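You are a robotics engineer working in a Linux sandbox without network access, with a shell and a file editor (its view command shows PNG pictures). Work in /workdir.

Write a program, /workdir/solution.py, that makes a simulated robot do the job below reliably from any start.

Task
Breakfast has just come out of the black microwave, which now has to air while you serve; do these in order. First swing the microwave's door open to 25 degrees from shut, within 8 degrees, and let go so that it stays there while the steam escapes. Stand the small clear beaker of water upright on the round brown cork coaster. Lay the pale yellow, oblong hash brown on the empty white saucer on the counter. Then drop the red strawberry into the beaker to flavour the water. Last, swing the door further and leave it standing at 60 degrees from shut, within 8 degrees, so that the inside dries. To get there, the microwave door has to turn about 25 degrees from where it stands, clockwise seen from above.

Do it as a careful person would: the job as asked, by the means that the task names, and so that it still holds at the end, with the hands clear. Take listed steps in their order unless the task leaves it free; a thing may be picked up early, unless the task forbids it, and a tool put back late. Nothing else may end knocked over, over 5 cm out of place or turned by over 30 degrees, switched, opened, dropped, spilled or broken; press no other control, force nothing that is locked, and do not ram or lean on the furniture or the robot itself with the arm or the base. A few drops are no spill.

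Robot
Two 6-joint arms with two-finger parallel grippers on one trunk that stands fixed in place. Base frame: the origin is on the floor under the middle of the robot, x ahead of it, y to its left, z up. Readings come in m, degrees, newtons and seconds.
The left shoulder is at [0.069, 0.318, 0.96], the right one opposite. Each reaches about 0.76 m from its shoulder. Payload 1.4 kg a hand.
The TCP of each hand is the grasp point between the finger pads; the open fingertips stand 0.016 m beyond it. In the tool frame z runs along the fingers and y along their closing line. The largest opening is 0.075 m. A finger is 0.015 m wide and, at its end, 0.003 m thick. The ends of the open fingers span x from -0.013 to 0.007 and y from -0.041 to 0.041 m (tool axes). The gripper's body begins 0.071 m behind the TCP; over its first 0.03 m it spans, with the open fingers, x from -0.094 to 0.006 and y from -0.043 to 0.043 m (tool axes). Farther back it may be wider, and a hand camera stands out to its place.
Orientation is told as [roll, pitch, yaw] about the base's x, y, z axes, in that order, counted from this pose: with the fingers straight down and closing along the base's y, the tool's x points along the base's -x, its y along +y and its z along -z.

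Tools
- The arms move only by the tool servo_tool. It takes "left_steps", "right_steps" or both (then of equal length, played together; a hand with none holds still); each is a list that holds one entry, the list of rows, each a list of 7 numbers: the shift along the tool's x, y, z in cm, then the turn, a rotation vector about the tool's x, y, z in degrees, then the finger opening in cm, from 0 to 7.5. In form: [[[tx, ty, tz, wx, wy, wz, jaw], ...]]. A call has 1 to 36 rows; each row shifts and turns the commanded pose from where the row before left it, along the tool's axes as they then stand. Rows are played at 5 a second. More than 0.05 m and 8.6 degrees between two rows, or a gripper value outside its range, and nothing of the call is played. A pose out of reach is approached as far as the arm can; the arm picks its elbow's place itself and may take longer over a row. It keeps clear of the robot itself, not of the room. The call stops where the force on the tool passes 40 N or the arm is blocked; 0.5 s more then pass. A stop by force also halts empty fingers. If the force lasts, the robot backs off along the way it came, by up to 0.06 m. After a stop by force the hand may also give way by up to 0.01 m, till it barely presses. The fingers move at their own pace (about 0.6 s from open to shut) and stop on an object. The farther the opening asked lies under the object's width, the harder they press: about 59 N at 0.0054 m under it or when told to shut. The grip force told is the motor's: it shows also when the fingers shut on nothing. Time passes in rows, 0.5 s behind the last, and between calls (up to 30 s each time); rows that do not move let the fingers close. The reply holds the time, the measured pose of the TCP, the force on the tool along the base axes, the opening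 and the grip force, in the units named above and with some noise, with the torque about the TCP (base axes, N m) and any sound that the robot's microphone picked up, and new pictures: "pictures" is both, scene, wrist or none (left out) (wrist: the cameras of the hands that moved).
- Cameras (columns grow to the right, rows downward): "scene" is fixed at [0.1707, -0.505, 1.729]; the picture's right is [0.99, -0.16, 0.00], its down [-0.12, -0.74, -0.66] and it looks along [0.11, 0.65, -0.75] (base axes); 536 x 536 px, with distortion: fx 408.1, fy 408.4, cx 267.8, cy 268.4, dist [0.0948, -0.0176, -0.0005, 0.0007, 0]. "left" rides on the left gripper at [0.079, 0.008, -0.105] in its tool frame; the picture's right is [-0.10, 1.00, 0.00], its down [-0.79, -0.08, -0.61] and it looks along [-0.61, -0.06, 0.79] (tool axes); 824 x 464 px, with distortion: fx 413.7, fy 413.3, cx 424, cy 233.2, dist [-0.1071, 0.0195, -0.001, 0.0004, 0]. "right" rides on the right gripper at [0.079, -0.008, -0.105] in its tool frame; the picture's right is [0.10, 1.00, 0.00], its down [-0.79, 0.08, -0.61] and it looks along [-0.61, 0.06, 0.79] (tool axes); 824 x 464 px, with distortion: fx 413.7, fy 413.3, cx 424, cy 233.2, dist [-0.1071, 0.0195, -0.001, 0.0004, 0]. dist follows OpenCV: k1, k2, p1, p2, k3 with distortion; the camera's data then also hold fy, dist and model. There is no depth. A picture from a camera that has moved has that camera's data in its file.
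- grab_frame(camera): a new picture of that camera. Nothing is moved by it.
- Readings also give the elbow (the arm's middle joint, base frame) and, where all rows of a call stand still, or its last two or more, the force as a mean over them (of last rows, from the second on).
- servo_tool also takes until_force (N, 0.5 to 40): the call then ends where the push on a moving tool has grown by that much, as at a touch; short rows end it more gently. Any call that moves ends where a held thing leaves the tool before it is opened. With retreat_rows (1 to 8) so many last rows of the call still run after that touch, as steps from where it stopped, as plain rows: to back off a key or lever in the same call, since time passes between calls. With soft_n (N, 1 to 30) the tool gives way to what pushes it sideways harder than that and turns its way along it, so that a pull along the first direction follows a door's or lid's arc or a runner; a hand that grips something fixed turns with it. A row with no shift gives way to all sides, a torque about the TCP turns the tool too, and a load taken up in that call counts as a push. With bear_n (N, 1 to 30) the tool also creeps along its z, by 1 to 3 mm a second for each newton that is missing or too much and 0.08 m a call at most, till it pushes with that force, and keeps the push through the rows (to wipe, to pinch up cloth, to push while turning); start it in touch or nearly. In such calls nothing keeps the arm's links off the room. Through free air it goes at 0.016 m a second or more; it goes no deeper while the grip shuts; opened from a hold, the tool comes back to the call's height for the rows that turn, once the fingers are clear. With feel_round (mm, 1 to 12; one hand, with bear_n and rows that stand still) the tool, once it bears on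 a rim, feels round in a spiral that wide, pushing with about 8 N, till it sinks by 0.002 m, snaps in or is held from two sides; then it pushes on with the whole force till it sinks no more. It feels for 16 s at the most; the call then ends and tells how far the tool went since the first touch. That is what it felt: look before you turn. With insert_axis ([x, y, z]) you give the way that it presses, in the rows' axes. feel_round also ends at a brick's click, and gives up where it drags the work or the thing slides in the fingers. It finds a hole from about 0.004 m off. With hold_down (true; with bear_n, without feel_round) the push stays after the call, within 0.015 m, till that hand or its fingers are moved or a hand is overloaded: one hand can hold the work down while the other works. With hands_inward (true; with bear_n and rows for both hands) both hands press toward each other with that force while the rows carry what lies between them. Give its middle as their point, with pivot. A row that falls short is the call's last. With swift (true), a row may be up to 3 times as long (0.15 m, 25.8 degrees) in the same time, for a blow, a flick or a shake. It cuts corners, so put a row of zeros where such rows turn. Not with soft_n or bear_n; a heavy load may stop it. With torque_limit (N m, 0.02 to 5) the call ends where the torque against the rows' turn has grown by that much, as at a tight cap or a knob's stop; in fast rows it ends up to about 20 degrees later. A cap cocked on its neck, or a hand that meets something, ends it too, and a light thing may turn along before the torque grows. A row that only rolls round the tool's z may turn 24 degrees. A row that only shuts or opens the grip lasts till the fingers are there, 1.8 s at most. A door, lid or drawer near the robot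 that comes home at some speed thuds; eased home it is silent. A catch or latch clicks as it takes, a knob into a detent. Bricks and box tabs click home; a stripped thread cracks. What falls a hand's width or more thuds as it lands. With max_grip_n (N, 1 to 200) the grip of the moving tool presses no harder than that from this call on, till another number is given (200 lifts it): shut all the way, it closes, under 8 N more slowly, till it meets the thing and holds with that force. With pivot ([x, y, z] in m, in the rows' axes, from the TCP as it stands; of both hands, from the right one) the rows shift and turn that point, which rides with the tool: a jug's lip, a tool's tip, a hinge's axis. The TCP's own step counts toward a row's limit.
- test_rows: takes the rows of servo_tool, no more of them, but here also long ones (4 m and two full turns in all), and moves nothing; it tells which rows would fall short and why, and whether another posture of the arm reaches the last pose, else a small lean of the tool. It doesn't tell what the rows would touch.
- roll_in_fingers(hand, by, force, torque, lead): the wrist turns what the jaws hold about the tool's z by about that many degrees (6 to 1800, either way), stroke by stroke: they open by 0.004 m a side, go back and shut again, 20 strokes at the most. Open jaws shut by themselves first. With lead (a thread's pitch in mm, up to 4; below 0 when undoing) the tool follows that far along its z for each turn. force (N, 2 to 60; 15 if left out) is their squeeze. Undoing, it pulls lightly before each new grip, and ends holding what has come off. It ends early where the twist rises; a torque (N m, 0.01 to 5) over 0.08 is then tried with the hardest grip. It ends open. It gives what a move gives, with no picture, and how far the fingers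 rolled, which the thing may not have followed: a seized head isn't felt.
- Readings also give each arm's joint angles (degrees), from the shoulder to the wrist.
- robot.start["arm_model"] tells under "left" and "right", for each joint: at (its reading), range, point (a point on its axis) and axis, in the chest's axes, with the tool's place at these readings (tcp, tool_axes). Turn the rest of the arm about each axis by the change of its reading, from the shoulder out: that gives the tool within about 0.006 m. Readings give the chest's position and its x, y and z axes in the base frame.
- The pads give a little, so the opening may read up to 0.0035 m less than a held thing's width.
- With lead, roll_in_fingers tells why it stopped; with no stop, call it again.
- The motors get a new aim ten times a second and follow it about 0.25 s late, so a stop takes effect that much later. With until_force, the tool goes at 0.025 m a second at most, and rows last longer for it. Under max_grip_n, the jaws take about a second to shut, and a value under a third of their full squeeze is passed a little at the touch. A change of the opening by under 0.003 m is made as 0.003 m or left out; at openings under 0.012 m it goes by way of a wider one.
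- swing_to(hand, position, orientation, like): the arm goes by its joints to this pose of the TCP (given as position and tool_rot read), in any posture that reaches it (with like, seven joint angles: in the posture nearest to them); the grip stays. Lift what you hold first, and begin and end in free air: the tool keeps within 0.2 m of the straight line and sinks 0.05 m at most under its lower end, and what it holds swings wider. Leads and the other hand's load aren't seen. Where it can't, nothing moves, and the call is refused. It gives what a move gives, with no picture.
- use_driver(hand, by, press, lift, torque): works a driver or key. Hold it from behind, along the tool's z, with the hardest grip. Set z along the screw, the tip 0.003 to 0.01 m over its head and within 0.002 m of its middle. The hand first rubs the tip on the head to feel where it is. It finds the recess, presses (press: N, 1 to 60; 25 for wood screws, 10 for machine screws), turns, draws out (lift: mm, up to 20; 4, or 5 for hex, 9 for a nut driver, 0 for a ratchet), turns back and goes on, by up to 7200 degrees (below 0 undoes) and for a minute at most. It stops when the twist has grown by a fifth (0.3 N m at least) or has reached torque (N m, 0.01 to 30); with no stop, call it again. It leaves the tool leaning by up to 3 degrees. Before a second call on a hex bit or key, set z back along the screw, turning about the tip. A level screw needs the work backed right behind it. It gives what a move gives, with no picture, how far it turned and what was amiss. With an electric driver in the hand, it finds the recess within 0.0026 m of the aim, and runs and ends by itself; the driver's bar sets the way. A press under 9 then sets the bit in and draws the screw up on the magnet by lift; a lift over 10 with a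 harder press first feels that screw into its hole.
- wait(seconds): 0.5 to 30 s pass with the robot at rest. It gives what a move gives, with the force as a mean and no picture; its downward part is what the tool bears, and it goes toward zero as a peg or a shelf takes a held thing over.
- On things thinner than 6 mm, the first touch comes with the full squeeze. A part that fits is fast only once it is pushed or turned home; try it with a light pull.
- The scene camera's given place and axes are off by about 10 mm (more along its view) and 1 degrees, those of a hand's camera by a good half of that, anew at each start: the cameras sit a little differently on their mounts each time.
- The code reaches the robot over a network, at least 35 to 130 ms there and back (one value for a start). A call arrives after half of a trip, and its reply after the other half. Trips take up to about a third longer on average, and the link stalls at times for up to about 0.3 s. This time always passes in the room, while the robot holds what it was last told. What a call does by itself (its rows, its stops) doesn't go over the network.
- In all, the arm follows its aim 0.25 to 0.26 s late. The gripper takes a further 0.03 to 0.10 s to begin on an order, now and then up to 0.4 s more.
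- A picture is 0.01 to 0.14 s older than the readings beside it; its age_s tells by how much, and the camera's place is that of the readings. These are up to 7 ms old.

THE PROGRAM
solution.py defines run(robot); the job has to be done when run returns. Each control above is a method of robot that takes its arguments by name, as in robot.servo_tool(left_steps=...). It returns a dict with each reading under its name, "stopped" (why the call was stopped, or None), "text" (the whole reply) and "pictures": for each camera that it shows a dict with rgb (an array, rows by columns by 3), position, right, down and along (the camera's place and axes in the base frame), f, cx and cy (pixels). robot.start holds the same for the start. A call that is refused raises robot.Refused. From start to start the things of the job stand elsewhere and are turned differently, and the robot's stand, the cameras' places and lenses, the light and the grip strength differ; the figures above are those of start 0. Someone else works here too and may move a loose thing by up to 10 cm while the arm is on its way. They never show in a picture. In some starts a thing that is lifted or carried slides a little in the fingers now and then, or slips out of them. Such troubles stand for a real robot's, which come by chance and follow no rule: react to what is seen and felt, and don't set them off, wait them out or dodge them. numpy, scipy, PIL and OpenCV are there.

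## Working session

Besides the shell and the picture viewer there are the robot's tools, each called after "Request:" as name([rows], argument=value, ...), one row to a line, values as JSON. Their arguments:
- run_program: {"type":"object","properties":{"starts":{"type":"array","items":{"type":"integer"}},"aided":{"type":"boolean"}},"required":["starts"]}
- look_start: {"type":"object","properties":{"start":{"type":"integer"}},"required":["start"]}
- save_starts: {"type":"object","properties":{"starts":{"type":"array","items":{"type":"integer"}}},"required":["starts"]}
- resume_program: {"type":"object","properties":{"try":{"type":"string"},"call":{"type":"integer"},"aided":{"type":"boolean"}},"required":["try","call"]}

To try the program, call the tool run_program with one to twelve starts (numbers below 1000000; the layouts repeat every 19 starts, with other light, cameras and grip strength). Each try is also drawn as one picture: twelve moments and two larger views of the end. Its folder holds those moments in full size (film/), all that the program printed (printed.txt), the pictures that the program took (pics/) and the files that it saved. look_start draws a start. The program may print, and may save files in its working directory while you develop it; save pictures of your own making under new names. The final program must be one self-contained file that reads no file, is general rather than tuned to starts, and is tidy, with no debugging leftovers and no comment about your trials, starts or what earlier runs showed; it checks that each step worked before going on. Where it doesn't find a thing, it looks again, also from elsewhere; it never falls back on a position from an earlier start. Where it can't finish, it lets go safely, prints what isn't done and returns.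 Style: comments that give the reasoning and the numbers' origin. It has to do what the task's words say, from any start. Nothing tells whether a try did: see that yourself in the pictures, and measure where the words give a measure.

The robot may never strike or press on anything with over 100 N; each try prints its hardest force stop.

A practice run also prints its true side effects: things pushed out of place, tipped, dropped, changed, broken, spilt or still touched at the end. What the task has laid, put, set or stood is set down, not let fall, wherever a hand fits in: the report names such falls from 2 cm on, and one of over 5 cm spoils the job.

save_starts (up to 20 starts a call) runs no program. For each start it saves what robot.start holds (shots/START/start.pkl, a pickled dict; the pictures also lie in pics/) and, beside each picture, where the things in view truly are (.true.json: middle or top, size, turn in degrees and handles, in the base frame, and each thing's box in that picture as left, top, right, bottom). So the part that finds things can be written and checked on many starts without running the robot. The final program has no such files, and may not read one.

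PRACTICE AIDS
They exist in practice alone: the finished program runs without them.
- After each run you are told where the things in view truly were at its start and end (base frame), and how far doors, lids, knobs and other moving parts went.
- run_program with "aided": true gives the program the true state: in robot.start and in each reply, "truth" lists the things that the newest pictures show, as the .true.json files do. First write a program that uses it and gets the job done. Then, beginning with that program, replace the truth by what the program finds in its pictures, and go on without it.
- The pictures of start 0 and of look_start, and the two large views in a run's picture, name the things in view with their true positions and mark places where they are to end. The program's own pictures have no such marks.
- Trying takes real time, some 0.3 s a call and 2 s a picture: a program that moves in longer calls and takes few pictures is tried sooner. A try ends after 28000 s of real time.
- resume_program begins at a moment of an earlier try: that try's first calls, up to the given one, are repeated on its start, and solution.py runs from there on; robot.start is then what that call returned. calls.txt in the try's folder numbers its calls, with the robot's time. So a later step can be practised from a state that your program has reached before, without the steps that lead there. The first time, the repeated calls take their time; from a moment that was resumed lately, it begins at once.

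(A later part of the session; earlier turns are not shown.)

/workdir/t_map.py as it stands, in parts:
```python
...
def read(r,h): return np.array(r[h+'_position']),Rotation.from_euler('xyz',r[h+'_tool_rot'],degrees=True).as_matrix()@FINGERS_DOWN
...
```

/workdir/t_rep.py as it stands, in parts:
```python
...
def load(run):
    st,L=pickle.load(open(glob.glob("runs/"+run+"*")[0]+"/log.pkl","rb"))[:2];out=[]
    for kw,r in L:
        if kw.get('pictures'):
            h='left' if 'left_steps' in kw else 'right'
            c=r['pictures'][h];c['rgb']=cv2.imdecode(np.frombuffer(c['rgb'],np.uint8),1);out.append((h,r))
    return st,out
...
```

Request:
run_program(starts=[1900,1902,1903,1904,1905,1909])

```text
start 1900: the program ran to its end; ended at 265 s after 153 calls; force stops 0; side effects: none; picture: runs/022_start1900/film.png
truly, at the start (base frame, m): microwave door middle [0.493, 0.626, 1.006], turned to -0.0 degrees (shut 0.0, open 100.0); water beaker middle [0.429, -0.019, 0.89], turned -106.0 degrees; cork coaster middle [0.36, 0.124, 0.853], turned -176.0 degrees; hash brown middle [0.453, 0.154, 0.858], turned 3.0 degrees; side saucer middle [0.397, 0.317, 0.863], turned -88.0 degrees; strawberry middle [0.53, -0.042, 0.865], turned 39.0 degrees; funnel middle [0.611, -0.273, 0.97], turned -90.0 degrees; toothpick canister middle [0.385, 0.865, 0.925], turned -90.0 degrees; microwave stop button middle [0.477, 0.399, 0.901], slid to -0.0 (shut 0.0, open 0.002); microwave start button middle [0.477, 0.355, 0.901], slid to -0.0 (shut 0.0, open 0.002); microwave time dial middle [0.468, 0.377, 1.012], turned to 0.0 degrees (shut 0.0, open 330.0); jute shopping bag middle [0.414, -0.68, 0.805], turned -90.0 degrees; board rack middle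 [0.689, -0.104, 0.915], turned -90.0 degrees; serving board middle [0.689, -0.088, 0.968], turned -90.0 degrees; stone coaster middle [0.568, 0.064, 0.866], turned -90.0 degrees; stone coaster middle [0.567, 0.065, 0.91], turned -90.0 degrees
truly, at the end (base frame, m): microwave door middle [0.32, 0.71, 1.006], turned to 60.2 degrees (shut 0.0, open 100.0); water beaker middle [0.357, 0.126, 0.896], turned -106.0 degrees; cork coaster middle [0.36, 0.124, 0.853], turned -176.0 degrees; hash brown middle [0.4, 0.317, 0.872], turned -72.0 degrees; side saucer middle [0.397, 0.317, 0.863], turned -88.0 degrees; strawberry middle [0.353, 0.13, 0.913], turned 32.0 degrees; kettle lid middle [-0.225, 0.4, 1.06], turned -90.0 degrees; stove kettle middle [-0.237, 0.39, 1.034], turned -140.0 degrees; funnel middle [0.611, -0.273, 0.97], turned -90.0 degrees; table fork middle [0.445, -0.537, 1.263], turned 92.0 degrees; toothpick canister middle [0.385, 0.865, 0.925], turned -90.0 degrees; frying pan middle [-0.312, 0.67, 0.963], turned -15.0 degrees
truly, parts that move: microwave door turns from 0 (shut) to 100 (open) degrees: -0 at the start, -0 to 60.2 on the way, 60.2 at the end; microwave stop button slides from 0 (shut) to 2 (open) mm: -0 at the start, -0 to -0 on the way, -0 at the end; microwave start button slides from 0 (shut) to 2 (open) mm: -0 at the start, -0 to -0 on the way, -0 at the end; microwave time dial turns from 0 (shut) to 330 (open) degrees: 0 at the start, 0 to 0 on the way, 0 at the end; microwave turntable turns from 0 (shut) to 90 (open) degrees: 0 at the start, 0 to 0 on the way, 0 at the end

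start 1902: the program ran to its end; ended at 252 s after 146 calls; force stops 0; side effects: none; picture: runs/022_start1902/film.png
truly, at the start (base frame, m): microwave door middle [0.493, 0.626, 1.006], turned to 0.0 degrees (shut 0.0, open 100.0); water beaker middle [0.392, -0.06, 0.89], turned 65.0 degrees; cork coaster middle [0.379, 0.105, 0.853], turned -119.0 degrees; hash brown middle [0.494, 0.18, 0.858], turned -90.0 degrees; side saucer middle [0.389, 0.25, 0.863], turned -90.0 degrees; strawberry middle [0.487, 0.009, 0.865], turned -58.0 degrees; microwave start button middle [0.477, 0.355, 0.901], slid to -0.0 (shut 0.0, open 0.002); microwave stop button middle [0.477, 0.399, 0.901], slid to -0.0 (shut 0.0, open 0.002); microwave time dial middle [0.468, 0.377, 1.012], turned to 0.0 degrees (shut 0.0, open 330.0); funnel middle [0.612, -0.273, 0.97], turned -90.0 degrees; saucer middle [0.629, 0.22, 0.863], turned -80.0 degrees; stone coaster middle [0.568, 0.067, 0.888], turned -90.0 degrees; stone coaster middle [0.568, 0.067, 0.877], turned -90.0 degrees; stone coaster middle [0.569, 0.065, 0.899], turned -90.0 degrees; stone coaster middle [0.568, 0.065, 0.91], turned -90.0 degrees; stone coaster middle [0.569, 0.064, 0.866], turned -90.0 degrees
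truly, at the end (base frame, m): microwave door middle [0.319, 0.711, 1.006], turned to 60.5 degrees (shut 0.0, open 100.0); water beaker middle [0.382, 0.107, 0.896], turned 65.0 degrees; cork coaster middle [0.379, 0.105, 0.853], turned -119.0 degrees; hash brown middle [0.388, 0.249, 0.873], turned -113.0 degrees; side saucer middle [0.389, 0.25, 0.863], turned -90.0 degrees; strawberry middle [0.381, 0.109, 0.913], turned -45.0 degrees; toothpick canister middle [0.385, 0.865, 0.925], turned -90.0 degrees; funnel middle [0.612, -0.273, 0.97], turned -90.0 degrees; kettle lid middle [-0.225, 0.4, 1.06], turned -90.0 degrees; stove kettle middle [-0.237, 0.39, 1.034], turned -140.0 degrees
truly, parts that move: microwave door turns from 0 (shut) to 100 (open) degrees: 0 at the start, 0 to 60.5 on the way, 60.5 at the end; microwave start button slides from 0 (shut) to 2 (open) mm: -0 at the start, -0 to -0 on the way, -0 at the end; microwave stop button slides from 0 (shut) to 2 (open) mm: -0 at the start, -0 to -0 on the way, -0 at the end; microwave time dial turns from 0 (shut) to 330 (open) degrees: 0 at the start, 0 to 0 on the way, 0 at the end; microwave turntable turns from 0 (shut) to 90 (open) degrees: 0 at the start, 0 to 0 on the way, 0 at the end

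start 1903: the program ran to its end; ended at 289 s after 152 calls; force stops 0; side effects: none; picture: runs/022_start1903/film.png
truly, at the start (base frame, m): microwave door middle [0.493, 0.626, 1.006], turned to 0.0 degrees (shut 0.0, open 100.0); water beaker middle [0.368, -0.081, 0.89], turned -82.0 degrees; cork coaster middle [0.397, 0.144, 0.853], turned 168.0 degrees; hash brown middle [0.495, 0.19, 0.858], turned -81.0 degrees; side saucer middle [0.405, 0.329, 0.863], turned -3.0 degrees; strawberry middle [0.347, 0.066, 0.865], turned -168.0 degrees; microwave start button middle [0.477, 0.355, 0.901], slid to -0.0 (shut 0.0, open 0.002); microwave stop button middle [0.477, 0.399, 0.901], slid to -0.0 (shut 0.0, open 0.002); microwave time dial middle [0.468, 0.377, 1.012], turned to 0.0 degrees (shut 0.0, open 330.0); funnel middle [0.633, -0.287, 0.97], turned -90.0 degrees; saucer middle [0.65, 0.206, 0.863], turned -80.0 degrees; stone coaster middle [0.588, 0.053, 0.888], turned -90.0 degrees; stone coaster middle [0.588, 0.053, 0.877], turned -90.0 degrees; stone coaster middle [0.589, 0.051, 0.899], turned -90.0 degrees; stone coaster middle [0.588, 0.051, 0.91], turned -90.0 degrees; stone coaster middle [0.589, 0.05, 0.866], turned -90.0 degrees
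truly, at the end (base frame, m): microwave door middle [0.32, 0.71, 1.006], turned to 60.2 degrees (shut 0.0, open 100.0); water beaker middle [0.399, 0.15, 0.896], turned -82.0 degrees; cork coaster middle [0.397, 0.144, 0.853], turned 168.0 degrees; hash brown middle [0.407, 0.328, 0.873], turned -48.0 degrees; side saucer middle [0.405, 0.329, 0.863], turned -3.0 degrees; strawberry middle [0.397, 0.151, 0.907], turned 165.0 degrees; toothpick canister middle [0.385, 0.865, 0.925], turned -90.0 degrees; kettle lid middle [-0.225, 0.4, 1.06], turned -90.0 degrees; funnel middle [0.633, -0.287, 0.97], turned -90.0 degrees; stove kettle middle [-0.237, 0.39, 1.034], turned -140.0 degrees
truly, parts that move: microwave door turns from 0 (shut) to 100 (open) degrees: 0 at the start, 0 to 60.2 on the way, 60.2 at the end; microwave start button slides from 0 (shut) to 2 (open) mm: -0 at the start, -0 to -0 on the way, -0 at the end; microwave stop button slides from 0 (shut) to 2 (open) mm: -0 at the start, -0 to -0 on the way, -0 at the end; microwave time dial turns from 0 (shut) to 330 (open) degrees: 0 at the start, 0 to 0 on the way, 0 at the end; microwave turntable turns from 0 (shut) to 90 (open) degrees: 0 at the start, 0 to 0 on the way, 0 at the end

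start 1904: the program ran to its end; ended at 273 s after 155 calls; force stops 0; side effects: none; picture: runs/022_start1904/film.png
truly, at the start (base frame, m): microwave door middle [0.493, 0.676, 1.006], turned to 0.0 degrees (shut 0.0, open 100.0); water beaker middle [0.425, -0.038, 0.89], turned 56.0 degrees; cork coaster middle [0.43, 0.115, 0.853], turned 73.0 degrees; hash brown middle [0.476, 0.23, 0.858], turned -90.0 degrees; side saucer middle [0.371, 0.3, 0.863], turned -90.0 degrees; strawberry middle [0.512, -0.014, 0.865], turned -108.0 degrees; microwave start button middle [0.477, 0.404, 0.901], slid to -0.0 (shut 0.0, open 0.002); funnel middle [0.593, -0.223, 0.97], turned -90.0 degrees; microwave stop button middle [0.477, 0.449, 0.901], slid to -0.0 (shut 0.0, open 0.002); microwave time dial middle [0.468, 0.427, 1.012], turned to 0.0 degrees (shut 0.0, open 330.0); stone coaster middle [0.549, 0.117, 0.888], turned -90.0 degrees; stone coaster middle [0.549, 0.117, 0.877], turned -90.0 degrees; stone coaster middle [0.55, 0.115, 0.899], turned -90.0 degrees; stone coaster middle [0.549, 0.115, 0.91], turned -90.0 degrees; serving board middle [0.671, -0.134, 0.97], turned -90.0 degrees; saucer middle [0.611, 0.27, 0.863], turned -80.0 degrees
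truly, at the end (base frame, m): microwave door middle [0.321, 0.759, 1.006], turned to 59.6 degrees (shut 0.0, open 100.0); water beaker middle [0.432, 0.115, 0.896], turned 77.0 degrees; cork coaster middle [0.43, 0.115, 0.853], turned 73.0 degrees; hash brown middle [0.372, 0.298, 0.873], turned -80.0 degrees; side saucer middle [0.371, 0.3, 0.863], turned -90.0 degrees; strawberry middle [0.431, 0.119, 0.913], turned -114.0 degrees; toothpick canister middle [0.385, 0.915, 0.925], turned -90.0 degrees; funnel middle [0.593, -0.223, 0.97], turned -90.0 degrees; kettle lid middle [-0.225, 0.45, 1.06], turned -90.0 degrees; stove kettle middle [-0.237, 0.44, 1.034], turned -140.0 degrees
truly, parts that move: microwave door turns from 0 (shut) to 100 (open) degrees: 0 at the start, 0 to 59.8 on the way, 59.6 at the end; microwave start button slides from 0 (shut) to 2 (open) mm: -0 at the start, -0 to -0 on the way, -0 at the end; microwave stop button slides from 0 (shut) to 2 (open) mm: -0 at the start, -0 to -0 on the way, -0 at the end; microwave time dial turns from 0 (shut) to 330 (open) degrees: 0 at the start, 0 to 0 on the way, 0 at the end; microwave turntable turns from 0 (shut) to 90 (open) degrees: 0 at the start, 0 to 0 on the way, 0 at the end

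start 1905: the program ran to its end; ended at 242 s after 144 calls; force stops 0; side effects: none; picture: runs/022_start1905/film.png
truly, at the start (base frame, m): microwave door middle [0.493, 0.676, 1.006], turned to 0.0 degrees (shut 0.0, open 100.0); water beaker middle [0.382, -0.134, 0.89], turned -27.0 degrees; cork coaster middle [0.36, 0.11, 0.853], turned 87.0 degrees; hash brown middle [0.473, 0.182, 0.858], turned -92.0 degrees; side saucer middle [0.384, 0.389, 0.863], turned -91.0 degrees; strawberry middle [0.367, 0.19, 0.865], turned -15.0 degrees; microwave start button middle [0.477, 0.404, 0.901], slid to -0.0 (shut 0.0, open 0.002); microwave stop button middle [0.477, 0.449, 0.901], slid to -0.0 (shut 0.0, open 0.002); microwave time dial middle [0.468, 0.427, 1.012], turned to 0.0 degrees (shut 0.0, open 330.0); funnel middle [0.6, -0.223, 0.97], turned -90.0 degrees; stone coaster middle [0.556, 0.117, 0.888], turned -90.0 degrees; stone coaster middle [0.556, 0.117, 0.877], turned -90.0 degrees; stone coaster middle [0.557, 0.115, 0.899], turned -90.0 degrees; stone coaster middle [0.556, 0.115, 0.91], turned -90.0 degrees; saucer middle [0.618, 0.27, 0.863], turned -80.0 degrees; stone coaster middle [0.557, 0.114, 0.866], turned -90.0 degrees
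truly, at the end (base frame, m): microwave door middle [0.32, 0.76, 1.006], turned to 60.2 degrees (shut 0.0, open 100.0); water beaker middle [0.359, 0.111, 0.896], turned -26.0 degrees; cork coaster middle [0.36, 0.11, 0.853], turned 86.0 degrees; hash brown middle [0.384, 0.39, 0.873], turned -160.0 degrees; side saucer middle [0.384, 0.389, 0.863], turned -91.0 degrees; strawberry middle [0.356, 0.114, 0.907], turned -21.0 degrees; toothpick canister middle [0.385, 0.915, 0.925], turned -90.0 degrees; utensil holder middle [0.433, -0.498, 1.237], turned -90.0 degrees; funnel middle [0.6, -0.223, 0.97], turned -90.0 degrees; kettle lid middle [-0.225, 0.45, 1.06], turned -90.0 degrees; stove kettle middle [-0.237, 0.44, 1.034], turned -140.0 degrees
truly, parts that move: microwave door turns from 0 (shut) to 100 (open) degrees: 0 at the start, 0 to 60.2 on the way, 60.2 at the end; microwave start button slides from 0 (shut) to 2 (open) mm: -0 at the start, -0 to -0 on the way, -0 at the end; microwave stop button slides from 0 (shut) to 2 (open) mm: -0 at the start, -0 to -0 on the way, -0 at the end; microwave time dial turns from 0 (shut) to 330 (open) degrees: 0 at the start, 0 to 0 on the way, 0 at the end; microwave turntable turns from 0 (shut) to 90 (open) degrees: 0 at the start, 0 to 0 on the way, 0 at the end

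start 1909: the program ran to its end; ended at 260 s after 145 calls; force stops 0; side effects: none; picture: runs/022_start1909/film.png
truly, at the start (base frame, m): microwave door middle [0.493, 0.626, 1.006], turned to 0.0 degrees (shut 0.0, open 100.0); water beaker middle [0.42, -0.089, 0.89], turned 129.0 degrees; cork coaster middle [0.377, 0.081, 0.853], turned -86.0 degrees; hash brown middle [0.547, 0.18, 0.858], turned -90.0 degrees; side saucer middle [0.402, 0.267, 0.863], turned 55.0 degrees; strawberry middle [0.427, 0.002, 0.865], turned -29.0 degrees; microwave time dial middle [0.468, 0.377, 1.012], turned to 0.0 degrees (shut 0.0, open 330.0); funnel middle [0.665, -0.273, 0.97], turned -90.0 degrees; saucer middle [0.682, 0.22, 0.863], turned -80.0 degrees; stone coaster middle [0.621, 0.067, 0.888], turned -90.0 degrees; stone coaster middle [0.621, 0.067, 0.877], turned -90.0 degrees; stone coaster middle [0.621, 0.065, 0.91], turned -90.0 degrees; stone coaster middle [0.622, 0.065, 0.899], turned -90.0 degrees; stone coaster middle [0.622, 0.064, 0.866], turned -90.0 degrees; stone coaster middle [0.624, 0.064, 0.855], turned -90.0 degrees; coffee dripper middle [0.687, 0.218, 0.946], turned -20.0 degrees
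truly, at the end (base frame, m): microwave door middle [0.319, 0.711, 1.006], turned to 60.6 degrees (shut 0.0, open 100.0); water beaker middle [0.377, 0.083, 0.896], turned 130.0 degrees; cork coaster middle [0.377, 0.081, 0.853], turned -86.0 degrees; hash brown middle [0.402, 0.264, 0.873], turned -121.0 degrees; side saucer middle [0.402, 0.267, 0.863], turned 55.0 degrees; strawberry middle [0.376, 0.078, 0.904], turned 41.0 degrees; kettle lid middle [-0.225, 0.4, 1.06], turned -90.0 degrees; stove kettle middle [-0.237, 0.39, 1.034], turned -140.0 degrees; toothpick canister middle [0.385, 0.865, 0.925], turned -90.0 degrees; frying pan middle [-0.312, 0.67, 0.963], turned -15.0 degrees
truly, parts that move: microwave door turns from 0 (shut) to 100 (open) degrees: 0 at the start, 0 to 60.6 on the way, 60.6 at the end; microwave time dial turns from 0 (shut) to 330 (open) degrees: 0 at the start, 0 to 0 on the way, 0 at the end; microwave stop button slides from 0 (shut) to 2 (open) mm: -0 at the start, -0 to -0 on the way, -0 at the end; microwave start button slides from 0 (shut) to 2 (open) mm: -0 at the start, -0 to -0 on the way, -0 at the end; microwave turntable turns from 0 (shut) to 90 (open) degrees: 0 at the start, 0 to 0 on the way, 0 at the end
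```

```bash
cd /workdir && cat > chk2.py <<'EOF'
import sys,glob,re
for d in sorted(sum((glob.glob('runs/'+a+'*') for a in sys.argv[1:]),[])):
    try: L=open(d+'/log.txt').read().split('\n')
    except Exception: continue
    cur=None;mx={};door=[];tr=[];st=[];Fm=0;slide={}
    for l in L:
        if l.startswith('>> pick_up'): cur=l[11:].strip()
        if l.startswith('>> pull_door'): cur='door'
        if l.startswith('!!'): tr.append(l[3:60])
        m=re.search(r'F \[(.*?)\] gap (\S+) (\S+)',l)
        if m:
            mx[cur]=max(mx.get(cur,0),float(m.group(3)))
            if cur!='door': Fm=max(Fm,sum(float(x)**2 for x in m.group(1).split(','))**.5)
        m=re.search(r'door (\S+)',l)
        if l.startswith('LOOK') and cur not in (None,'door'): door.append(float(m.group(1)))
        if l.startswith('SETTLE'): st.append(float(l.split()[1]))
    print(d[5:],'door %.1f-%.1f'%(min(door),max(door)) if door else '',{k:v for k,v in mx.items() if k},'F %.0f'%Fm,'settle %.1f'%max(st or [0]),[l[5:] for l in L if l.startswith('PLAN')and (l.split()[-1]=='NONE' or float(re.search(r' (\d+\.\d) ',l).group(1))>4)],tr,L[-2])
EOF
python chk2.py 022; ls runs/022_start1900 | head -20; cat runs/022_start1900/printed.txt
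```

```text
022_start1900 door 24.5-24.8 {'door': 38.4, 'beaker': 15.5, 'hash brown': 3.2, 'strawberry': 2.9} F 10 settle 10.5 ['hash brown 5.0 left [ 0.  0.  0. -6.  0.]'] [] END 906s
022_start1902 door 24.2-24.6 {'door': 39.2, 'beaker': 14.8, 'hash brown': 5.3, 'strawberry': 2.4} F 10 settle 8.7 [] [] END 885s
022_start1903 door 24.5-24.9 {'door': 39.1, 'beaker': 17.6, 'hash brown': 19.9, 'strawberry': 3.3} F 15 settle 9.2 ['hash brown 17.4 left [  0.   0. -10.   0.   0.]', 'hash brown 15.9 left [  0.   0. -10.   6.   0.]', 'hash brown 15.2 left [  0.   0. -10.   6.   0.]', 'hash brown 12.8 left [  0.     0.   -10.    -6.     0.01]'] [] END 1027s
022_start1904 door 24.5-25.0 {'door': 35.5, 'beaker': 17.3, 'hash brown': 3.3, 'strawberry': 2.0} F 17 settle 10.0 ['hash brown 5.9 left [ 0.    0.    0.   -6.   -0.01]'] [] END 947s
022_start1905 door 23.1-23.4 {'door': 42.0, 'beaker': 15.3, 'hash brown': 2.9, 'strawberry': 2.9} F 13 settle 7.2 ['strawberry 6.5 left [  0 -36  40 -18   0]'] [] END 839s
022_start1909 door 24.2-24.4 {'door': 39.8, 'beaker': 17.6, 'hash brown': 2.5, 'strawberry': 2.6} F 12 settle 8.4 ['hash brown 6.4 left [ 0.    0.   15.   -6.   -0.01]'] [] END 894s
calls.txt
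film
film.png
log.pkl
log.txt
ov_01.jpg
ov_02.jpg
ov_03.jpg
ov_04.jpg
ov_05.jpg
ov_06.jpg
ov_07.jpg
ov_08.jpg
ov_09.jpg
ov_10.jpg
ov_11.jpg
ov_12.jpg
ov_13.jpg
ov_14.jpg
ov_15.jpg
```

View /workdir/runs/022_start1904/film.png

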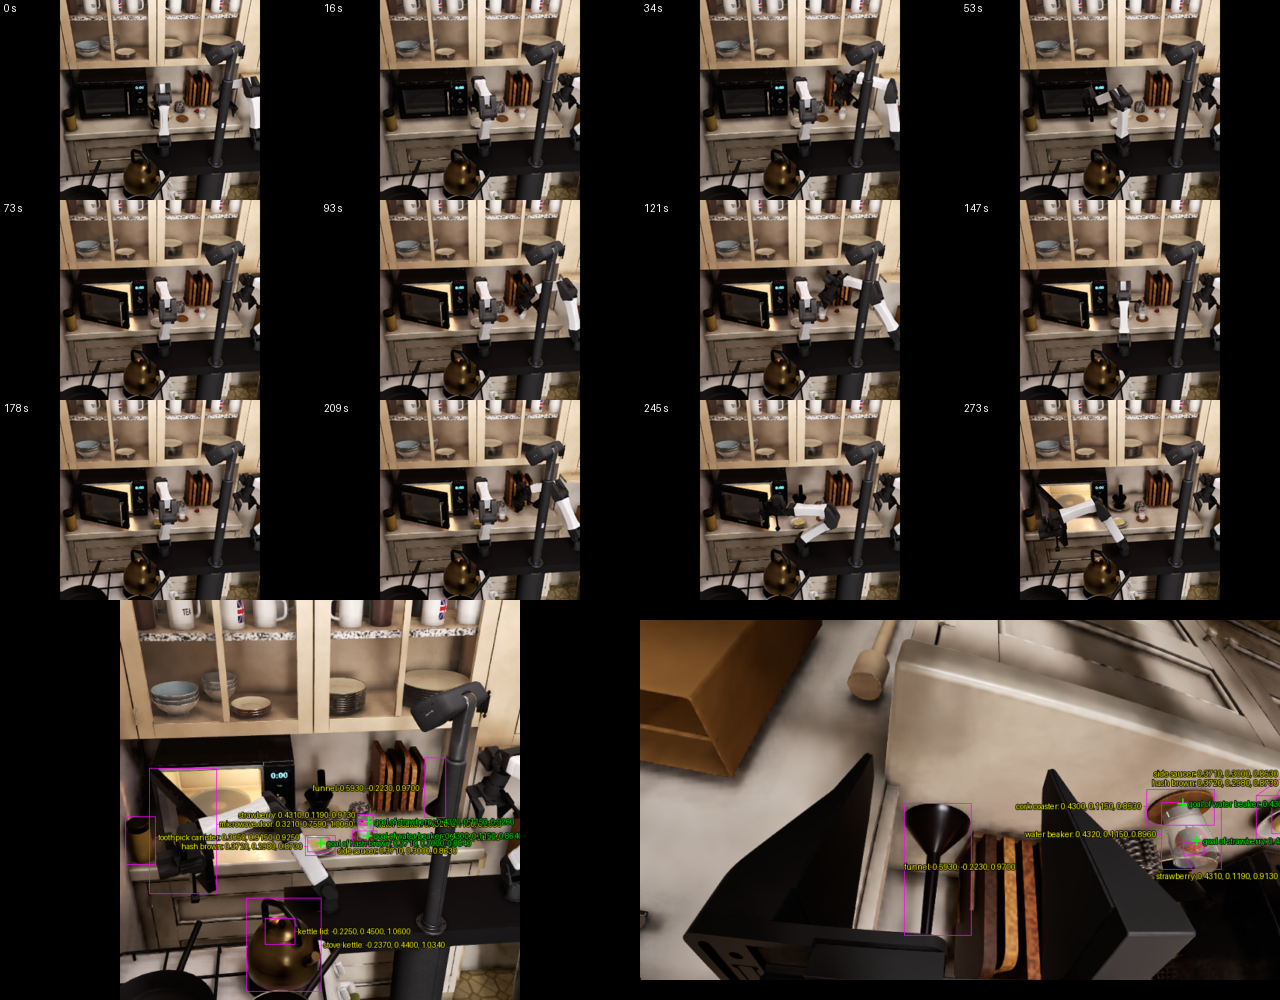

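```bash
cd /workdir && awk '/pick_up hash/{p=1} /pick_up straw/{p=0} p' runs/022_start1903/log.txt | cut -c1-210 | sed -n 1,70p
```

```text
>> pick_up hash brown
 #67 t119.8 r n17 jaw7.5 [ 0.2399 -0.2571  1.046 ] err [-1.1 -0.2 -0. ] 0.3 F [0.0, 2.4, 1.5] gap 0.0748 0.0   
PLAN hash brown 17.4 left [  0.   0. -10.   0.   0.]
>> inspect 
 #68 t122.9 l n9 jaw7.5 [0.4047 0.2255 1.0207] err [ 0.4 -2.9  1.3] 0.3 F [-1.8, 1.9, 0.7] gap 0.0748 0.0   
 #69 t123.7 l n1 jaw7.5 [0.4048 0.2253 1.0209] err [ 0.5 -3.1  1.5] 0.5 F [-0.7, 1.7, 0.0] gap 0.0748 0.1   
LOOK 17 l lev 0.8507 door 24.8 hash v1.0 s0.98 f1.0 x2| stra v0.4 s1.00 f0.9 x3| beak v0.8 s0.98 f0.4 x3|  
PLAN hash brown 15.9 left [  0.   0. -10.   6.   0.]
 #70 t127.0 l n8 jaw7.5 [0.404  0.1582 1.0231] err [ 0.7 -0.5  1.8] 0.4 F [-3.1, 4.0, -1.4] gap 0.0748 0.1   
 #71 t127.7 l n1 jaw7.5 [0.404  0.1582 1.0232] err [ 0.7 -0.5  1.9] 0.4 F [-3.1, 3.0, -2.0] gap 0.0748 0.0   
LOOK 18 l lev 0.8506 door 24.7 sauc v0.5 s0.91 f1.7 x1| hash v0.6 s1.00 f0.9 x1| beak v0.4 s0.96 f0.9 x2|  
PLAN hash brown 15.2 left [  0.   0. -10.   6.   0.]
 #72 t135.5 l n25 jaw7.5 [0.4816 0.2221 0.975 ] err [0.5 0.9 2.6] 0.4 F [-6.5, 1.0, -4.6] gap 0.0748 0.1   
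 #73 t136.2 l n1 jaw7.5 [0.4825 0.2212 0.9753] err [1.4 0.  2.9] 0.6 F [-5.8, 0.7, -2.9] gap 0.0748 0.0   
LOOK 19 l lev 0.8508 door 24.7 coas v0.7 s1.00 f0.9 x1| hash v1.0 s0.95 f1.0 x4| stra v0.4 s1.00 f0.8 x1| beak v1.0 s0.97 f-0.1 x2|  
PLAN hash brown 12.8 left [  0.     0.   -10.    -6.     0.01]
 #74 t153.6 l n34 jaw7.5 [0.4873 0.2045 0.9016] err [ 2.4  0.3 -0.1] 0.1 F [7.0, -0.3, 1.3] gap 0.0748 0.0   
 #75 t154.8 l n2 jaw6.8 [0.4871 0.2048 0.9011] err [ 2.2  0.6 -0.6] 0.2 F [4.1, -0.8, 0.8] gap 0.0676 0.0 {'max_grip_n': 200}  
 #76 t155.5 l n1 jaw6.8 [0.4871 0.2049 0.9011] err [ 2.2  0.7 -0.6] 0.2 F [4.9, -0.4, -0.3] gap 0.0676 0.0   
LOOK 20 l lev 0.8505 door 24.7 coas v0.3 s1.00 f0.9 x2| hash v1.0 s1.00 f1.0 x1| beak v0.5 s0.97 f0.1 x2|  
 #77 t157.7 l n5 jaw6.8 [0.4903 0.2034 0.8897] err [1.4 1.4 4.9] 0.7 F [-0.8, 0.5, 1.4] gap 0.0676 0.0 {'until_force': 22.0}  
 #78 t158.4 l n1 jaw6.8 [0.4887 0.2019 0.885 ] err [-0.2 -0.1  0.2] 0.3 F [-1.2, 0.6, -0.4] gap 0.0676 0.1   
SETTLE 5.3 0.3 
 #79 t159.2 l n1 jaw6.8 [0.4887 0.2021 0.8849] err [-0.2  0.1  0.1] 0.3 F [-0.4, 0.8, 1.7] gap 0.0676 0.0   
LOOK 21 l lev 0.8506 door 24.6 coas v0.3 s1.00 f1.0 x12| hash v1.0 s1.00 f1.0 x5| beak v0.4 s0.96 f0.1 x2|  
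 #80 t161.1 l n5 jaw6.8 [0.491  0.1963 0.867 ] err [ 0.3 -0.7 -0.3] 0.2 F [-2.0, 1.4, 0.4] gap 0.0676 0.1 {'until_force': 22.0}  
SETTLE 0.9 0.9 
 #81 t161.9 l n1 jaw6.8 [0.491  0.1963 0.867 ] err [ 0.3 -0.7 -0.3] 0.2 F [-1.3, 1.3, 1.2] gap 0.0676 0.0   
LOOK 22 l lev 0.8507 door 24.6 coas v0.3 s1.00 f1.0 x0| hash v1.0 s0.94 f0.9 x1|  
 #82 t163.4 l n3 jaw6.8 [0.4909 0.1962 0.8667] err [ 0.3 -0.4 -0.3] 0.3 F [-2.6, 1.4, 0.8] gap 0.0676 0.1 {'until_force': 22.0}  
SETTLE 0.5 0.5 
 #83 t164.5 l n2 jaw6.3 [0.4908 0.1969 0.8663] err [ 0.2  0.3 -0.7] 0.1 F [-0.9, 0.6, 2.2] gap 0.0628 0.1   
 #84 t165.9 l n3 jaw5.7 [0.4904 0.1966 0.866 ] err [-0.2  0.  -1. ] 0.3 F [-1.0, 1.3, 0.8] gap 0.0568 0.1 {'max_grip_n': 2.2}  
 #85 t166.8 l n1 jaw6.2 [0.4933 0.1967 0.8666] err [ 2.7  0.1 -0.4] 0.5 F [-0.6, -0.2, 1.7] gap 0.0616 0.1 {'max_grip_n': 200}  
 #86 t167.8 l n1 jaw5.6 [0.493  0.1967 0.8667] err [ 2.4  0.1 -0.3] 0.4 F [2.6, -0.5, 0.9] gap 0.0566 0.0 {'max_grip_n': 200}  
 #87 t168.7 l n1 jaw6.2 [0.4933 0.1968 0.8666] err [ 2.7  0.2 -0.4] 0.5 F [-1.1, 1.2, 1.1] gap 0.0616 0.0 {'max_grip_n': 200}  
 #88 t169.7 l n1 jaw5.6 [0.4931 0.1967 0.8666] err [ 2.5  0.1 -0.4] 0.4 F [-1.1, 0.5, 1.4] gap 0.0556 0.4 {'max_grip_n': 200}  
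 #89 t170.4 l n1 jaw6.1 [0.4931 0.1967 0.8665] err [ 2.5  0.1 -0.5] 0.4 F [-2.2, 0.2, 1.1] gap 0.0606 0.2 {'max_grip_n': 200}  
 #90 t171.2 l n1 jaw5.5 [0.4929 0.1967 0.8665] err [ 2.3  0.1 -0.5] 0.4 F [-1.5, 1.2, 1.5] gap 0.0548 1.3 {'max_grip_n': 200}  
 #91 t172.3 l n1 jaw6.0 [0.4929 0.1967 0.8665] err [ 2.3  0.1 -0.5] 0.4 F [-1.0, 1.8, 1.9] gap 0.0598 0.1 {'max_grip_n': 200}  
 #92 t173.3 l n1 jaw5.4 [0.4928 0.1966 0.8664] err [ 2.2  0.  -0.6] 0.3 F [-1.5, 0.4, 1.7] gap 0.0542 2.8 {'max_grip_n': 200} stopped in row 1 (left hand): the held thing left the tool; the commanded pose is no
 #93 t174.2 l n2 jaw0.0 [0.4929 0.197  0.8667] err [0.1 0.4 0.3] 0.1 F [0.5, 0.3, -0.4] gap 0.0542 3.2 {'max_grip_n': 1.54}  
>> set_down 
 #94 t176.0 l n6 jaw0.0 [0.4892 0.1979 0.8851] err [-3.8  0.8 -6.6] 1.1 F [0.1, -0.5, -2.6] gap 0.0542 3.0   
 #95 t176.7 l n1 jaw0.0 [0.4916 0.1977 0.8911] err [-1.4  0.6 -0.6] 0.3 F [4.1, -1.7, -2.0] gap 0.0542 2.7   
SETTLE 7.7 1.6 load
 #96 t177.5 l n1 jaw0.0 [0.4916 0.1974 0.891 ] err [-1.4  0.3 -0.7] 0.4 F [2.1, 0.3, -1.9] gap 0.0542 2.8   
LOOK 23 l lev 0.8507 door 24.6 coas v0.3 s1.00 f0.9 x0| beak v0.5 s0.97 f0.1 x0|  HELD hash brown [ 8.3 -0.5 24.6] rot [ -4.  -5. 100.] v0.8 s0.98 true []
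 #97 t195.4 l n30 jaw0.0 [0.3915 0.334  0.9053] err [-0.3  0.2  0.6] 0.4 F [-3.2, -2.4, -0.4] gap 0.0542 2.2   
SETTLE 0.7 0.7 load
 #98 t196.1 l n1 jaw0.0 [0.3916 0.334  0.9053] err [-0.2  0.2  0.6] 0.4 F [-3.7, -0.7, -1.7] gap 0.0542 3.1   
LOOK 24 l lev 0.8502 door 24.7 sauc v0.6 s1.00 f1.6 x9|  HELD hash brown [ 6.1  0.4 27.2] rot [  3.  -2. 128.] v0.7 s0.64 true []
>> let_go 
 #99 t198.1 l n5 jaw0.0 [0.3963 0.3372 0.8887] err [1.5 1.9 2.5] 0.4 F [0.3, -1.4, 1.0] gap 0.0542 2.7   
 #100 t198.9 l n1 jaw0.0 [0.3948 0.3352 0.8857] err [-0.  -0.1 -0.5] 0.1 F [1.9, -0.3, 1.2] gap 0.0542 2.9   
SETTLE 3.4 0.6 load
 #101 t201.1 l n5 jaw0.0 [0.3966 0.3337 0.8773] err [ 1.8 -1.6  2. ] 0.9 F [-1.8, -0.3, 1.2] gap 0.0506 19.9   
JAW 0.063 left true [0.3982 0.3383 0.8874] h132 t14 lean-1 z-level 0.0372
 #102 t202.2 l n2 jaw6.3 [0.3961 0.3342 0.8754] err [ 1.3 -1.1  0.1] 0.6 F [-3.2, -1.5, 0.2] gap 0.0634 0.0   
 #103 t204.2 l n7 jaw6.3 [0.3885 0.34   0.9111] err [-0.7 -1.3 -2.2] 0.6 F [2.8, 0.4, -1.6] gap 0.0634 0.0   
 #104 t205.3 l n2 jaw7.5 [0.3882 0.3408 0.9116] err [-1.  -0.5 -1.7] 0.5 F [0.3, 0.0, -1.6] gap 0.075 0.1   
>> confirm 
 #105 t206.1 l n1 jaw7.5 [0.3882 0.3408 0.9116] err [-1.  -0.5 -1.7] 0.5 F [1.1, 0.2, -1.3] gap 0.075 0.0   
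LOOK 25 l lev 0.8502 door 24.7 sauc v0.7 s0.65 f1.3 x1| hash v1.0 s0.98 f0.9 x0|  
```

```bash
cd /workdir && awk '/pick_up hash/{p=1} /pick_up straw/{p=0} p' runs/022_start1902/log.txt | grep -E 'jaw' | cut -c1-150 | sed -n 8,34p
```

```text
 #70 t127.2 l n1 jaw6.8 [0.49   0.1712 0.8882] err [-0.1 -0.1 -1.1] 0.3 F [-4.5, 0.3, -0.8] gap 0.0679 0.0   
 #71 t129.1 l n5 jaw6.8 [0.4937 0.1747 0.8731] err [ 1.8 -0.4  1.5] 0.5 F [-0.3, 0.3, 1.8] gap 0.0679 0.0 {'until_force': 22.0}  
 #72 t129.9 l n1 jaw6.8 [0.4931 0.1745 0.8718] err [ 1.2 -0.6  0.2] 0.2 F [-0.4, 0.5, 1.8] gap 0.0679 0.0   
 #73 t130.7 l n1 jaw6.8 [0.4931 0.1745 0.8718] err [ 1.2 -0.6  0.2] 0.2 F [-1.8, 0.0, 0.9] gap 0.0679 0.0   
 #74 t132.1 l n3 jaw6.8 [0.4931 0.1745 0.8718] err [ 1.2 -1.4 -0. ] 0.3 F [-1.2, -0.3, 1.6] gap 0.0679 0.1 {'until_force': 22.0}  
 #75 t132.9 l n1 jaw6.8 [0.4914 0.1758 0.8716] err [-0.5 -0.1 -0.2] 0.2 F [-1.0, -0.4, 0.5] gap 0.0679 0.0   
 #76 t134.1 l n2 jaw6.3 [0.491  0.1761 0.8716] err [-0.9  0.2 -0.2] 0.3 F [0.6, -0.4, 1.0] gap 0.0629 0.0   
 #77 t135.5 l n3 jaw5.7 [0.4906 0.1763 0.8715] err [-1.3  0.4 -0.3] 0.6 F [-1.7, -0.3, 0.5] gap 0.0559 0.1 {'max_grip_n': 2.2}  
 #78 t136.3 l n1 jaw6.1 [0.4906 0.1764 0.8715] err [-1.3  0.5 -0.3] 0.6 F [-1.5, -0.8, 0.0] gap 0.061 0.0 {'max_grip_n': 200}  
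 #79 t137.3 l n1 jaw5.5 [0.4906 0.1764 0.8715] err [-1.3  0.5 -0.3] 0.6 F [-0.9, -0.6, 0.8] gap 0.0552 0.3 {'max_grip_n': 200}  
 #80 t138.1 l n1 jaw6.1 [0.4906 0.1765 0.8714] err [-1.3  0.6 -0.4] 0.6 F [-1.1, -0.9, 0.4] gap 0.0612 0.0 {'max_grip_n': 200}  
 #81 t139.2 l n1 jaw5.5 [0.4905 0.1767 0.8714] err [-1.4  0.8 -0.4] 0.6 F [2.2, -0.7, 1.9] gap 0.053 4.5 {'max_grip_n': 200}  
 #82 t140.2 l n2 jaw0.0 [0.4905 0.1767 0.8713] err [-1.4  0.8 -0.5] 0.6 F [1.0, -1.7, 1.6] gap 0.053 4.7 {'max_grip_n': 1.54}  
 #83 t142.0 l n6 jaw0.0 [0.4869 0.1782 0.8891] err [-3.6  1.5 -7.2] 1.5 F [-1.2, -0.3, -2.9] gap 0.053 5.2   
 #84 t142.8 l n1 jaw0.0 [0.4913 0.1765 0.8953] err [ 0.8 -0.2 -1. ] 0.1 F [-0.4, -0.4, -2.2] gap 0.053 4.5   
 #85 t143.8 l n1 jaw0.0 [0.4913 0.1765 0.8954] err [ 0.8 -0.2 -0.9] 0.1 F [-0.1, 0.1, -0.6] gap 0.053 4.6   
 #86 t148.4 l n17 jaw0.0 [0.388  0.2465 0.9086] err [ 1.5 -0.  -0.3] 0.3 F [5.5, -1.0, 1.1] gap 0.053 4.6   
 #87 t149.1 l n1 jaw0.0 [0.3879 0.2468 0.9081] err [ 1.4  0.3 -0.8] 0.3 F [3.9, -1.5, 0.1] gap 0.053 4.8   
 #88 t152.2 l n9 jaw0.0 [0.3859 0.2506 0.8942] err [0.4 0.3 1.4] 0.3 F [-3.6, -1.5, -0.9] gap 0.053 5.3   
 #89 t153.7 l n5 jaw0.0 [0.3864 0.2498 0.8843] err [ 0.9 -0.5  2.4] 0.5 F [0.3, -1.1, 1.7] gap 0.0528 4.0   
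 #90 t154.7 l n2 jaw6.3 [0.386  0.2498 0.8834] err [ 0.5 -0.5  1.5] 0.3 F [-1.2, -0.3, 0.3] gap 0.0629 0.1   
 #91 t156.7 l n7 jaw6.3 [0.3845 0.2499 0.9184] err [-1.6 -1.2 -2.4] 0.6 F [0.4, -0.3, -1.5] gap 0.0629 0.1   
 #92 t157.7 l n2 jaw7.5 [0.3851 0.2501 0.9188] err [-1. -1. -2.] 0.6 F [-0.5, -0.9, -1.4] gap 0.0749 0.0   
 #93 t158.5 l n1 jaw7.5 [0.3851 0.2501 0.9189] err [-1.  -1.  -1.9] 0.6 F [0.7, -0.6, -2.6] gap 0.0749 0.0   
```

```bash
cd /workdir; python chk2.py 021 019 020
```

```text
019_start1 door 24.2-24.7 {'door': 38.6, 'beaker': 16.6, 'hash brown': 30.0, 'strawberry': 0} F 13 settle 35.7 ['hash brown 11.8 left [180.   0. -20.   0.   0.]', 'hash brown 18.1 left [ 0.    0.   20.   -6.    0.01]', 'hash brown 18.3 left [ 0.    0.   15.    0.    0.01]', 'strawberry NONE', 'strawberry NONE', 'strawberry NONE', 'strawberry NONE', 'strawberry NONE', 'strawberry NONE', 'strawberry NONE', 'strawberry NONE'] ['pick_up something holds the left hand back', 'set_down the left arm was stopped: stopped in row 6 (left', 'pick_up no hand can take the strawberry where it was', 'pick_up no hand can take the strawberry where it was', 'pick_up no hand can take the strawberry where it was', 'pick_up no hand can take the strawberry where it was', 'pick_up no hand can take the strawberry where it was', 'pick_up no hand can take the strawberry where it was', 'pick_up no hand can take the strawberry where it was', 'pick_up no hand can take the strawberry where it was'] END 909s
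019_start12 door 22.6-23.3 {'door': 33.9, 'beaker': 16.6} F 22 settle 24.6 [] ['set_down something holds the right hand back', 'let_go something holds the right hand back', 'let_go something holds the right hand back', 'let_go something holds the right hand back', 'let_go something holds the right hand back'] END 3206s
019_start14 door 24.3-24.5 {'door': 35.2, 'beaker': 18.2, 'hash brown': 0.2} F 10 settle 6.5 ['hash brown 10.5 left [180.   8.   5.   0.   0.]', 'hash brown 10.9 left [180.   8.   5.   0.   0.]', 'hash brown 10.9 left [180.   8.   5.   0.   0.]', 'hash brown 11.0 left [180.   8.   5.   6.   0.]', 'hash brown 11.0 left [180.   8.   5.   6.   0.]', 'hash brown 10.9 left [180.   8.   5.   6.   0.]', 'hash brown 10.9 left [180.   8.   5.   6.   0.]', 'hash brown 11.0 left [180.   8.   5.   6.   0.]', 'hash brown 11.0 left [180.   8.   5.   6.   0.]', 'hash brown 10.9 left [180.   8.   5.   6.   0.]', 'hash brown 10.9 left [180.   8.   5.   6.   0.]', 'hash brown 10.9 left [180.   8.   5.   6.   0.]', 'hash brown 10.9 left [180.   8.   5.   6.   0.]', 'hash brown 10.9 left [180.   8.   5.   6.   0.]', 'hash brown 10.9 left [180.   8.   5.   6.   0.]', 'hash brown 10.9 left [180.   8.   5.   6.   0.]'] ['pick_up there is no free way for the left arm', 'pick_up there is no free way for the left arm', 'pick_up there is no free way for the left arm', 'pick_up there is no free way for the left arm', 'pick_up there is no free way for the left arm', 'pick_up there is no free way for the left arm', 'pick_up there is no free way for the left arm', 'pick_up there is no free way for the left arm'] END 2021s
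019_start16 door 21.9-21.9 {'door': 36.7, 'beaker': 10.7, 'hash brown': 2.8, 'strawberry': 2.7} F 12 settle 10.4 [] [] END 754s
019_start6 door 22.8-23.8 {'door': 37.0, 'beaker': 14.9, 'hash brown': 6.0, 'strawberry': 5.2} F 16 settle 38.7 ['hash brown 14.8 left [  0.     8.   -20.     0.     0.01]'] ['set_down something holds the left hand back', 'set_down something holds the left hand back', 'set_down something holds the left hand back', 'let_go something holds the left hand back', 'pick_up the strawberry has been moved'] END 1351s
021_start1 door 23.5-24.0 {'door': 38.9, 'beaker': 17.2, 'hash brown': 3.1, 'strawberry': 2.1} F 16 settle 14.2 ['hash brown 4.5 left [ 0.  0. 15.  0.  0.]', 'strawberry 5.4 right [180 -24  20 -18   0]'] ['set_down something holds the right hand back'] END 1023s
021_start12 door 23.0-23.4 {'door': 35.9, 'beaker': 16.2, 'hash brown': 3.1, 'strawberry': 2.2} F 10 settle 7.5 [] [] END 873s
021_start14 door 23.9-24.4 {'door': 35.3, 'beaker': 18.0, 'hash brown': 3.6, 'strawberry': 2.3} F 14 settle 8.4 ['hash brown 5.5 left [ 0.  0.  0. -6.  0.]'] [] END 935s
021_start15 door 24.8-24.9 {'door': 35.2, 'beaker': 17.2, 'hash brown': 6.2, 'strawberry': 5.3} F 10 settle 11.1 ['hash brown 10.9 left [  0.   0. -10.   0.   0.]', 'hash brown 8.6 left [  0.   0. -10.   0.   0.]', 'hash brown 8.8 left [  0.   0. -10.   0.   0.]', 'hash brown 8.1 left [  0.   0. -10.   0.   0.]'] [] END 989s
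021_start6 door 23.2-23.5 {'door': 37.6, 'beaker': 14.8, 'hash brown': 3.3, 'strawberry': 1.7} F 12 settle 10.3 ['hash brown 8.1 left [  0.     0.   -10.     0.     0.01]', 'hash brown 8.0 left [  0.     0.   -10.    -6.     0.01]', 'hash brown 8.0 left [  0.     0.   -10.     0.     0.01]', 'hash brown 8.2 left [  0.     0.   -10.    -6.     0.01]'] [] END 915s
```

```bash
cd /workdir && python - <<'EOF'
import pickle
s,L,S=pickle.load(open('runs/022_start1903/log.pkl','rb'))
for i in (91,100,101):
    kw,r=L[i]; print(i+1,{k:v for k,v in kw.items() if 'steps' not in k}); print(r['text'][:900]); print()
EOF
cat runs/022_start1903/printed.txt; ls runs/022_start1903 | grep -v ov_; grep -l -i -E 'dent|squash|crush' runs/*/*.txt | head
```

```text
92 {'max_grip_n': 200}
time: 173.3
left_position: [0.4928, 0.1966, 0.8664]
left_tool_rot: [-6.6, 7.8, 95.1]
left_force: [-1.5, 0.4, 1.7]
left_mean force: [-1.33, 0.54, 1.17]
left_ft_torque: [0.0, 0.05, -0.02]
left_finger_gap: 0.0542
left_grip_force: 2.8
left_joint angles: [5.5, 32.5, 0.0, 91.1, 48.4, 83.6, 101.5]
left_elbow: [0.2208, 0.2848, 1.1828]
right_position: [0.2396, -0.2581, 1.0452]
right_tool_rot: [-3.4, -21.3, 13.9]
right_force: [-0.6, 0.1, -0.2]
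right_mean force: [0.5, 0.59, 0.17]
right_ft_torque: [0.01, -0.06, -0.05]
right_finger_gap: 0.0748
right_grip_force: 0.0
right_joint angles: [16.4, -26.5, 0.0, 109.7, 75.7, 94.3, 2.3]
right_elbow: [-0.0339, -0.328, 1.1959]
left joints allow a turn about the tool's z of: [230.0, -10.0]
chest position: [0.0001, 0.0, 0.9601]
chest axes: [[1.0, 0.0, 0.0], [0.0, 1.0, 0.0], [0.0, 0.0, 1.0]]
stopped in row 1 (left hand): the held thing left the tool; the commanded 

101 {}
time: 201.1
left_position: [0.3966, 0.3337, 0.8773]
left_tool_rot: [-1.6, 11.9, 128.4]
left_force: [-1.8, -0.3, 1.2]
left_ft_torque: [0.02, -0.03, -0.03]
left_finger_gap: 0.0506
left_grip_force: 19.9
left_joint angles: [-17.8, 10.4, 0.0, 120.6, 43.3, 79.5, 111.3]
left_elbow: [0.1239, 0.321, 1.2199]
right_position: [0.2396, -0.2581, 1.0452]
right_tool_rot: [-3.4, -21.3, 13.9]
right_force: [0.4, 0.7, -0.7]
right_ft_torque: [0.0, -0.03, 0.02]
right_finger_gap: 0.0748
right_grip_force: 0.1
right_joint angles: [16.4, -26.5, 0.0, 109.7, 75.7, 94.3, 2.3]
right_elbow: [-0.0339, -0.328, 1.1959]
left joints allow a turn about the tool's z of: [240.0, 0.0]
chest position: [0.0001, 0.0, 0.9601]
chest axes: [[1.0, 0.0, 0.0], [0.0, 1.0, 0.0], [0.0, 0.0, 1.0]]

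102 {}
time: 202.2
left_position: [0.3961, 0.3342, 0.8754]
left_tool_rot: [-1.2, 11.8, 128.5]
left_force: [-3.2, -1.5, 0.2]
left_mean force: [-2.58, -1.18, 0.57]
left_ft_torque: [0.03, -0.04, -0.02]
left_finger_gap: 0.0634
left_grip_force: 0.0
left_joint angles: [-17.9, 10.7, 0.0, 120.5, 43.3, 79.4, 111.3]
left_elbow: [0.1259, 0.321, 1.219]
right_position: [0.2396, -0.2581, 1.0452]
right_tool_rot: [-3.4, -21.3, 13.9]
right_force: [0.0, 1.5, -0.1]
right_mean force: [-0.04, 0.3, -0.21]
right_ft_torque: [-0.01, 0.02, -0.02]
right_finger_gap: 0.0748
right_grip_force: 0.1
right_joint angles: [16.4, -26.5, 0.0, 109.7, 75.7, 94.3, 2.3]
right_elbow: [-0.0339, -0.328, 1.1959]
left joints allow a turn about the tool's z of: [240.0, 0.0]
chest position: [0.0001, 0.0, 0.9601]
chest axes: [[1.0, 0.0, 0.0], [0.0, 1.0, 0.0], [0.0, 0.0, 1.0]]

calls.txt
film
film.png
log.pkl
log.txt
pics
printed.txt
solution.py
```

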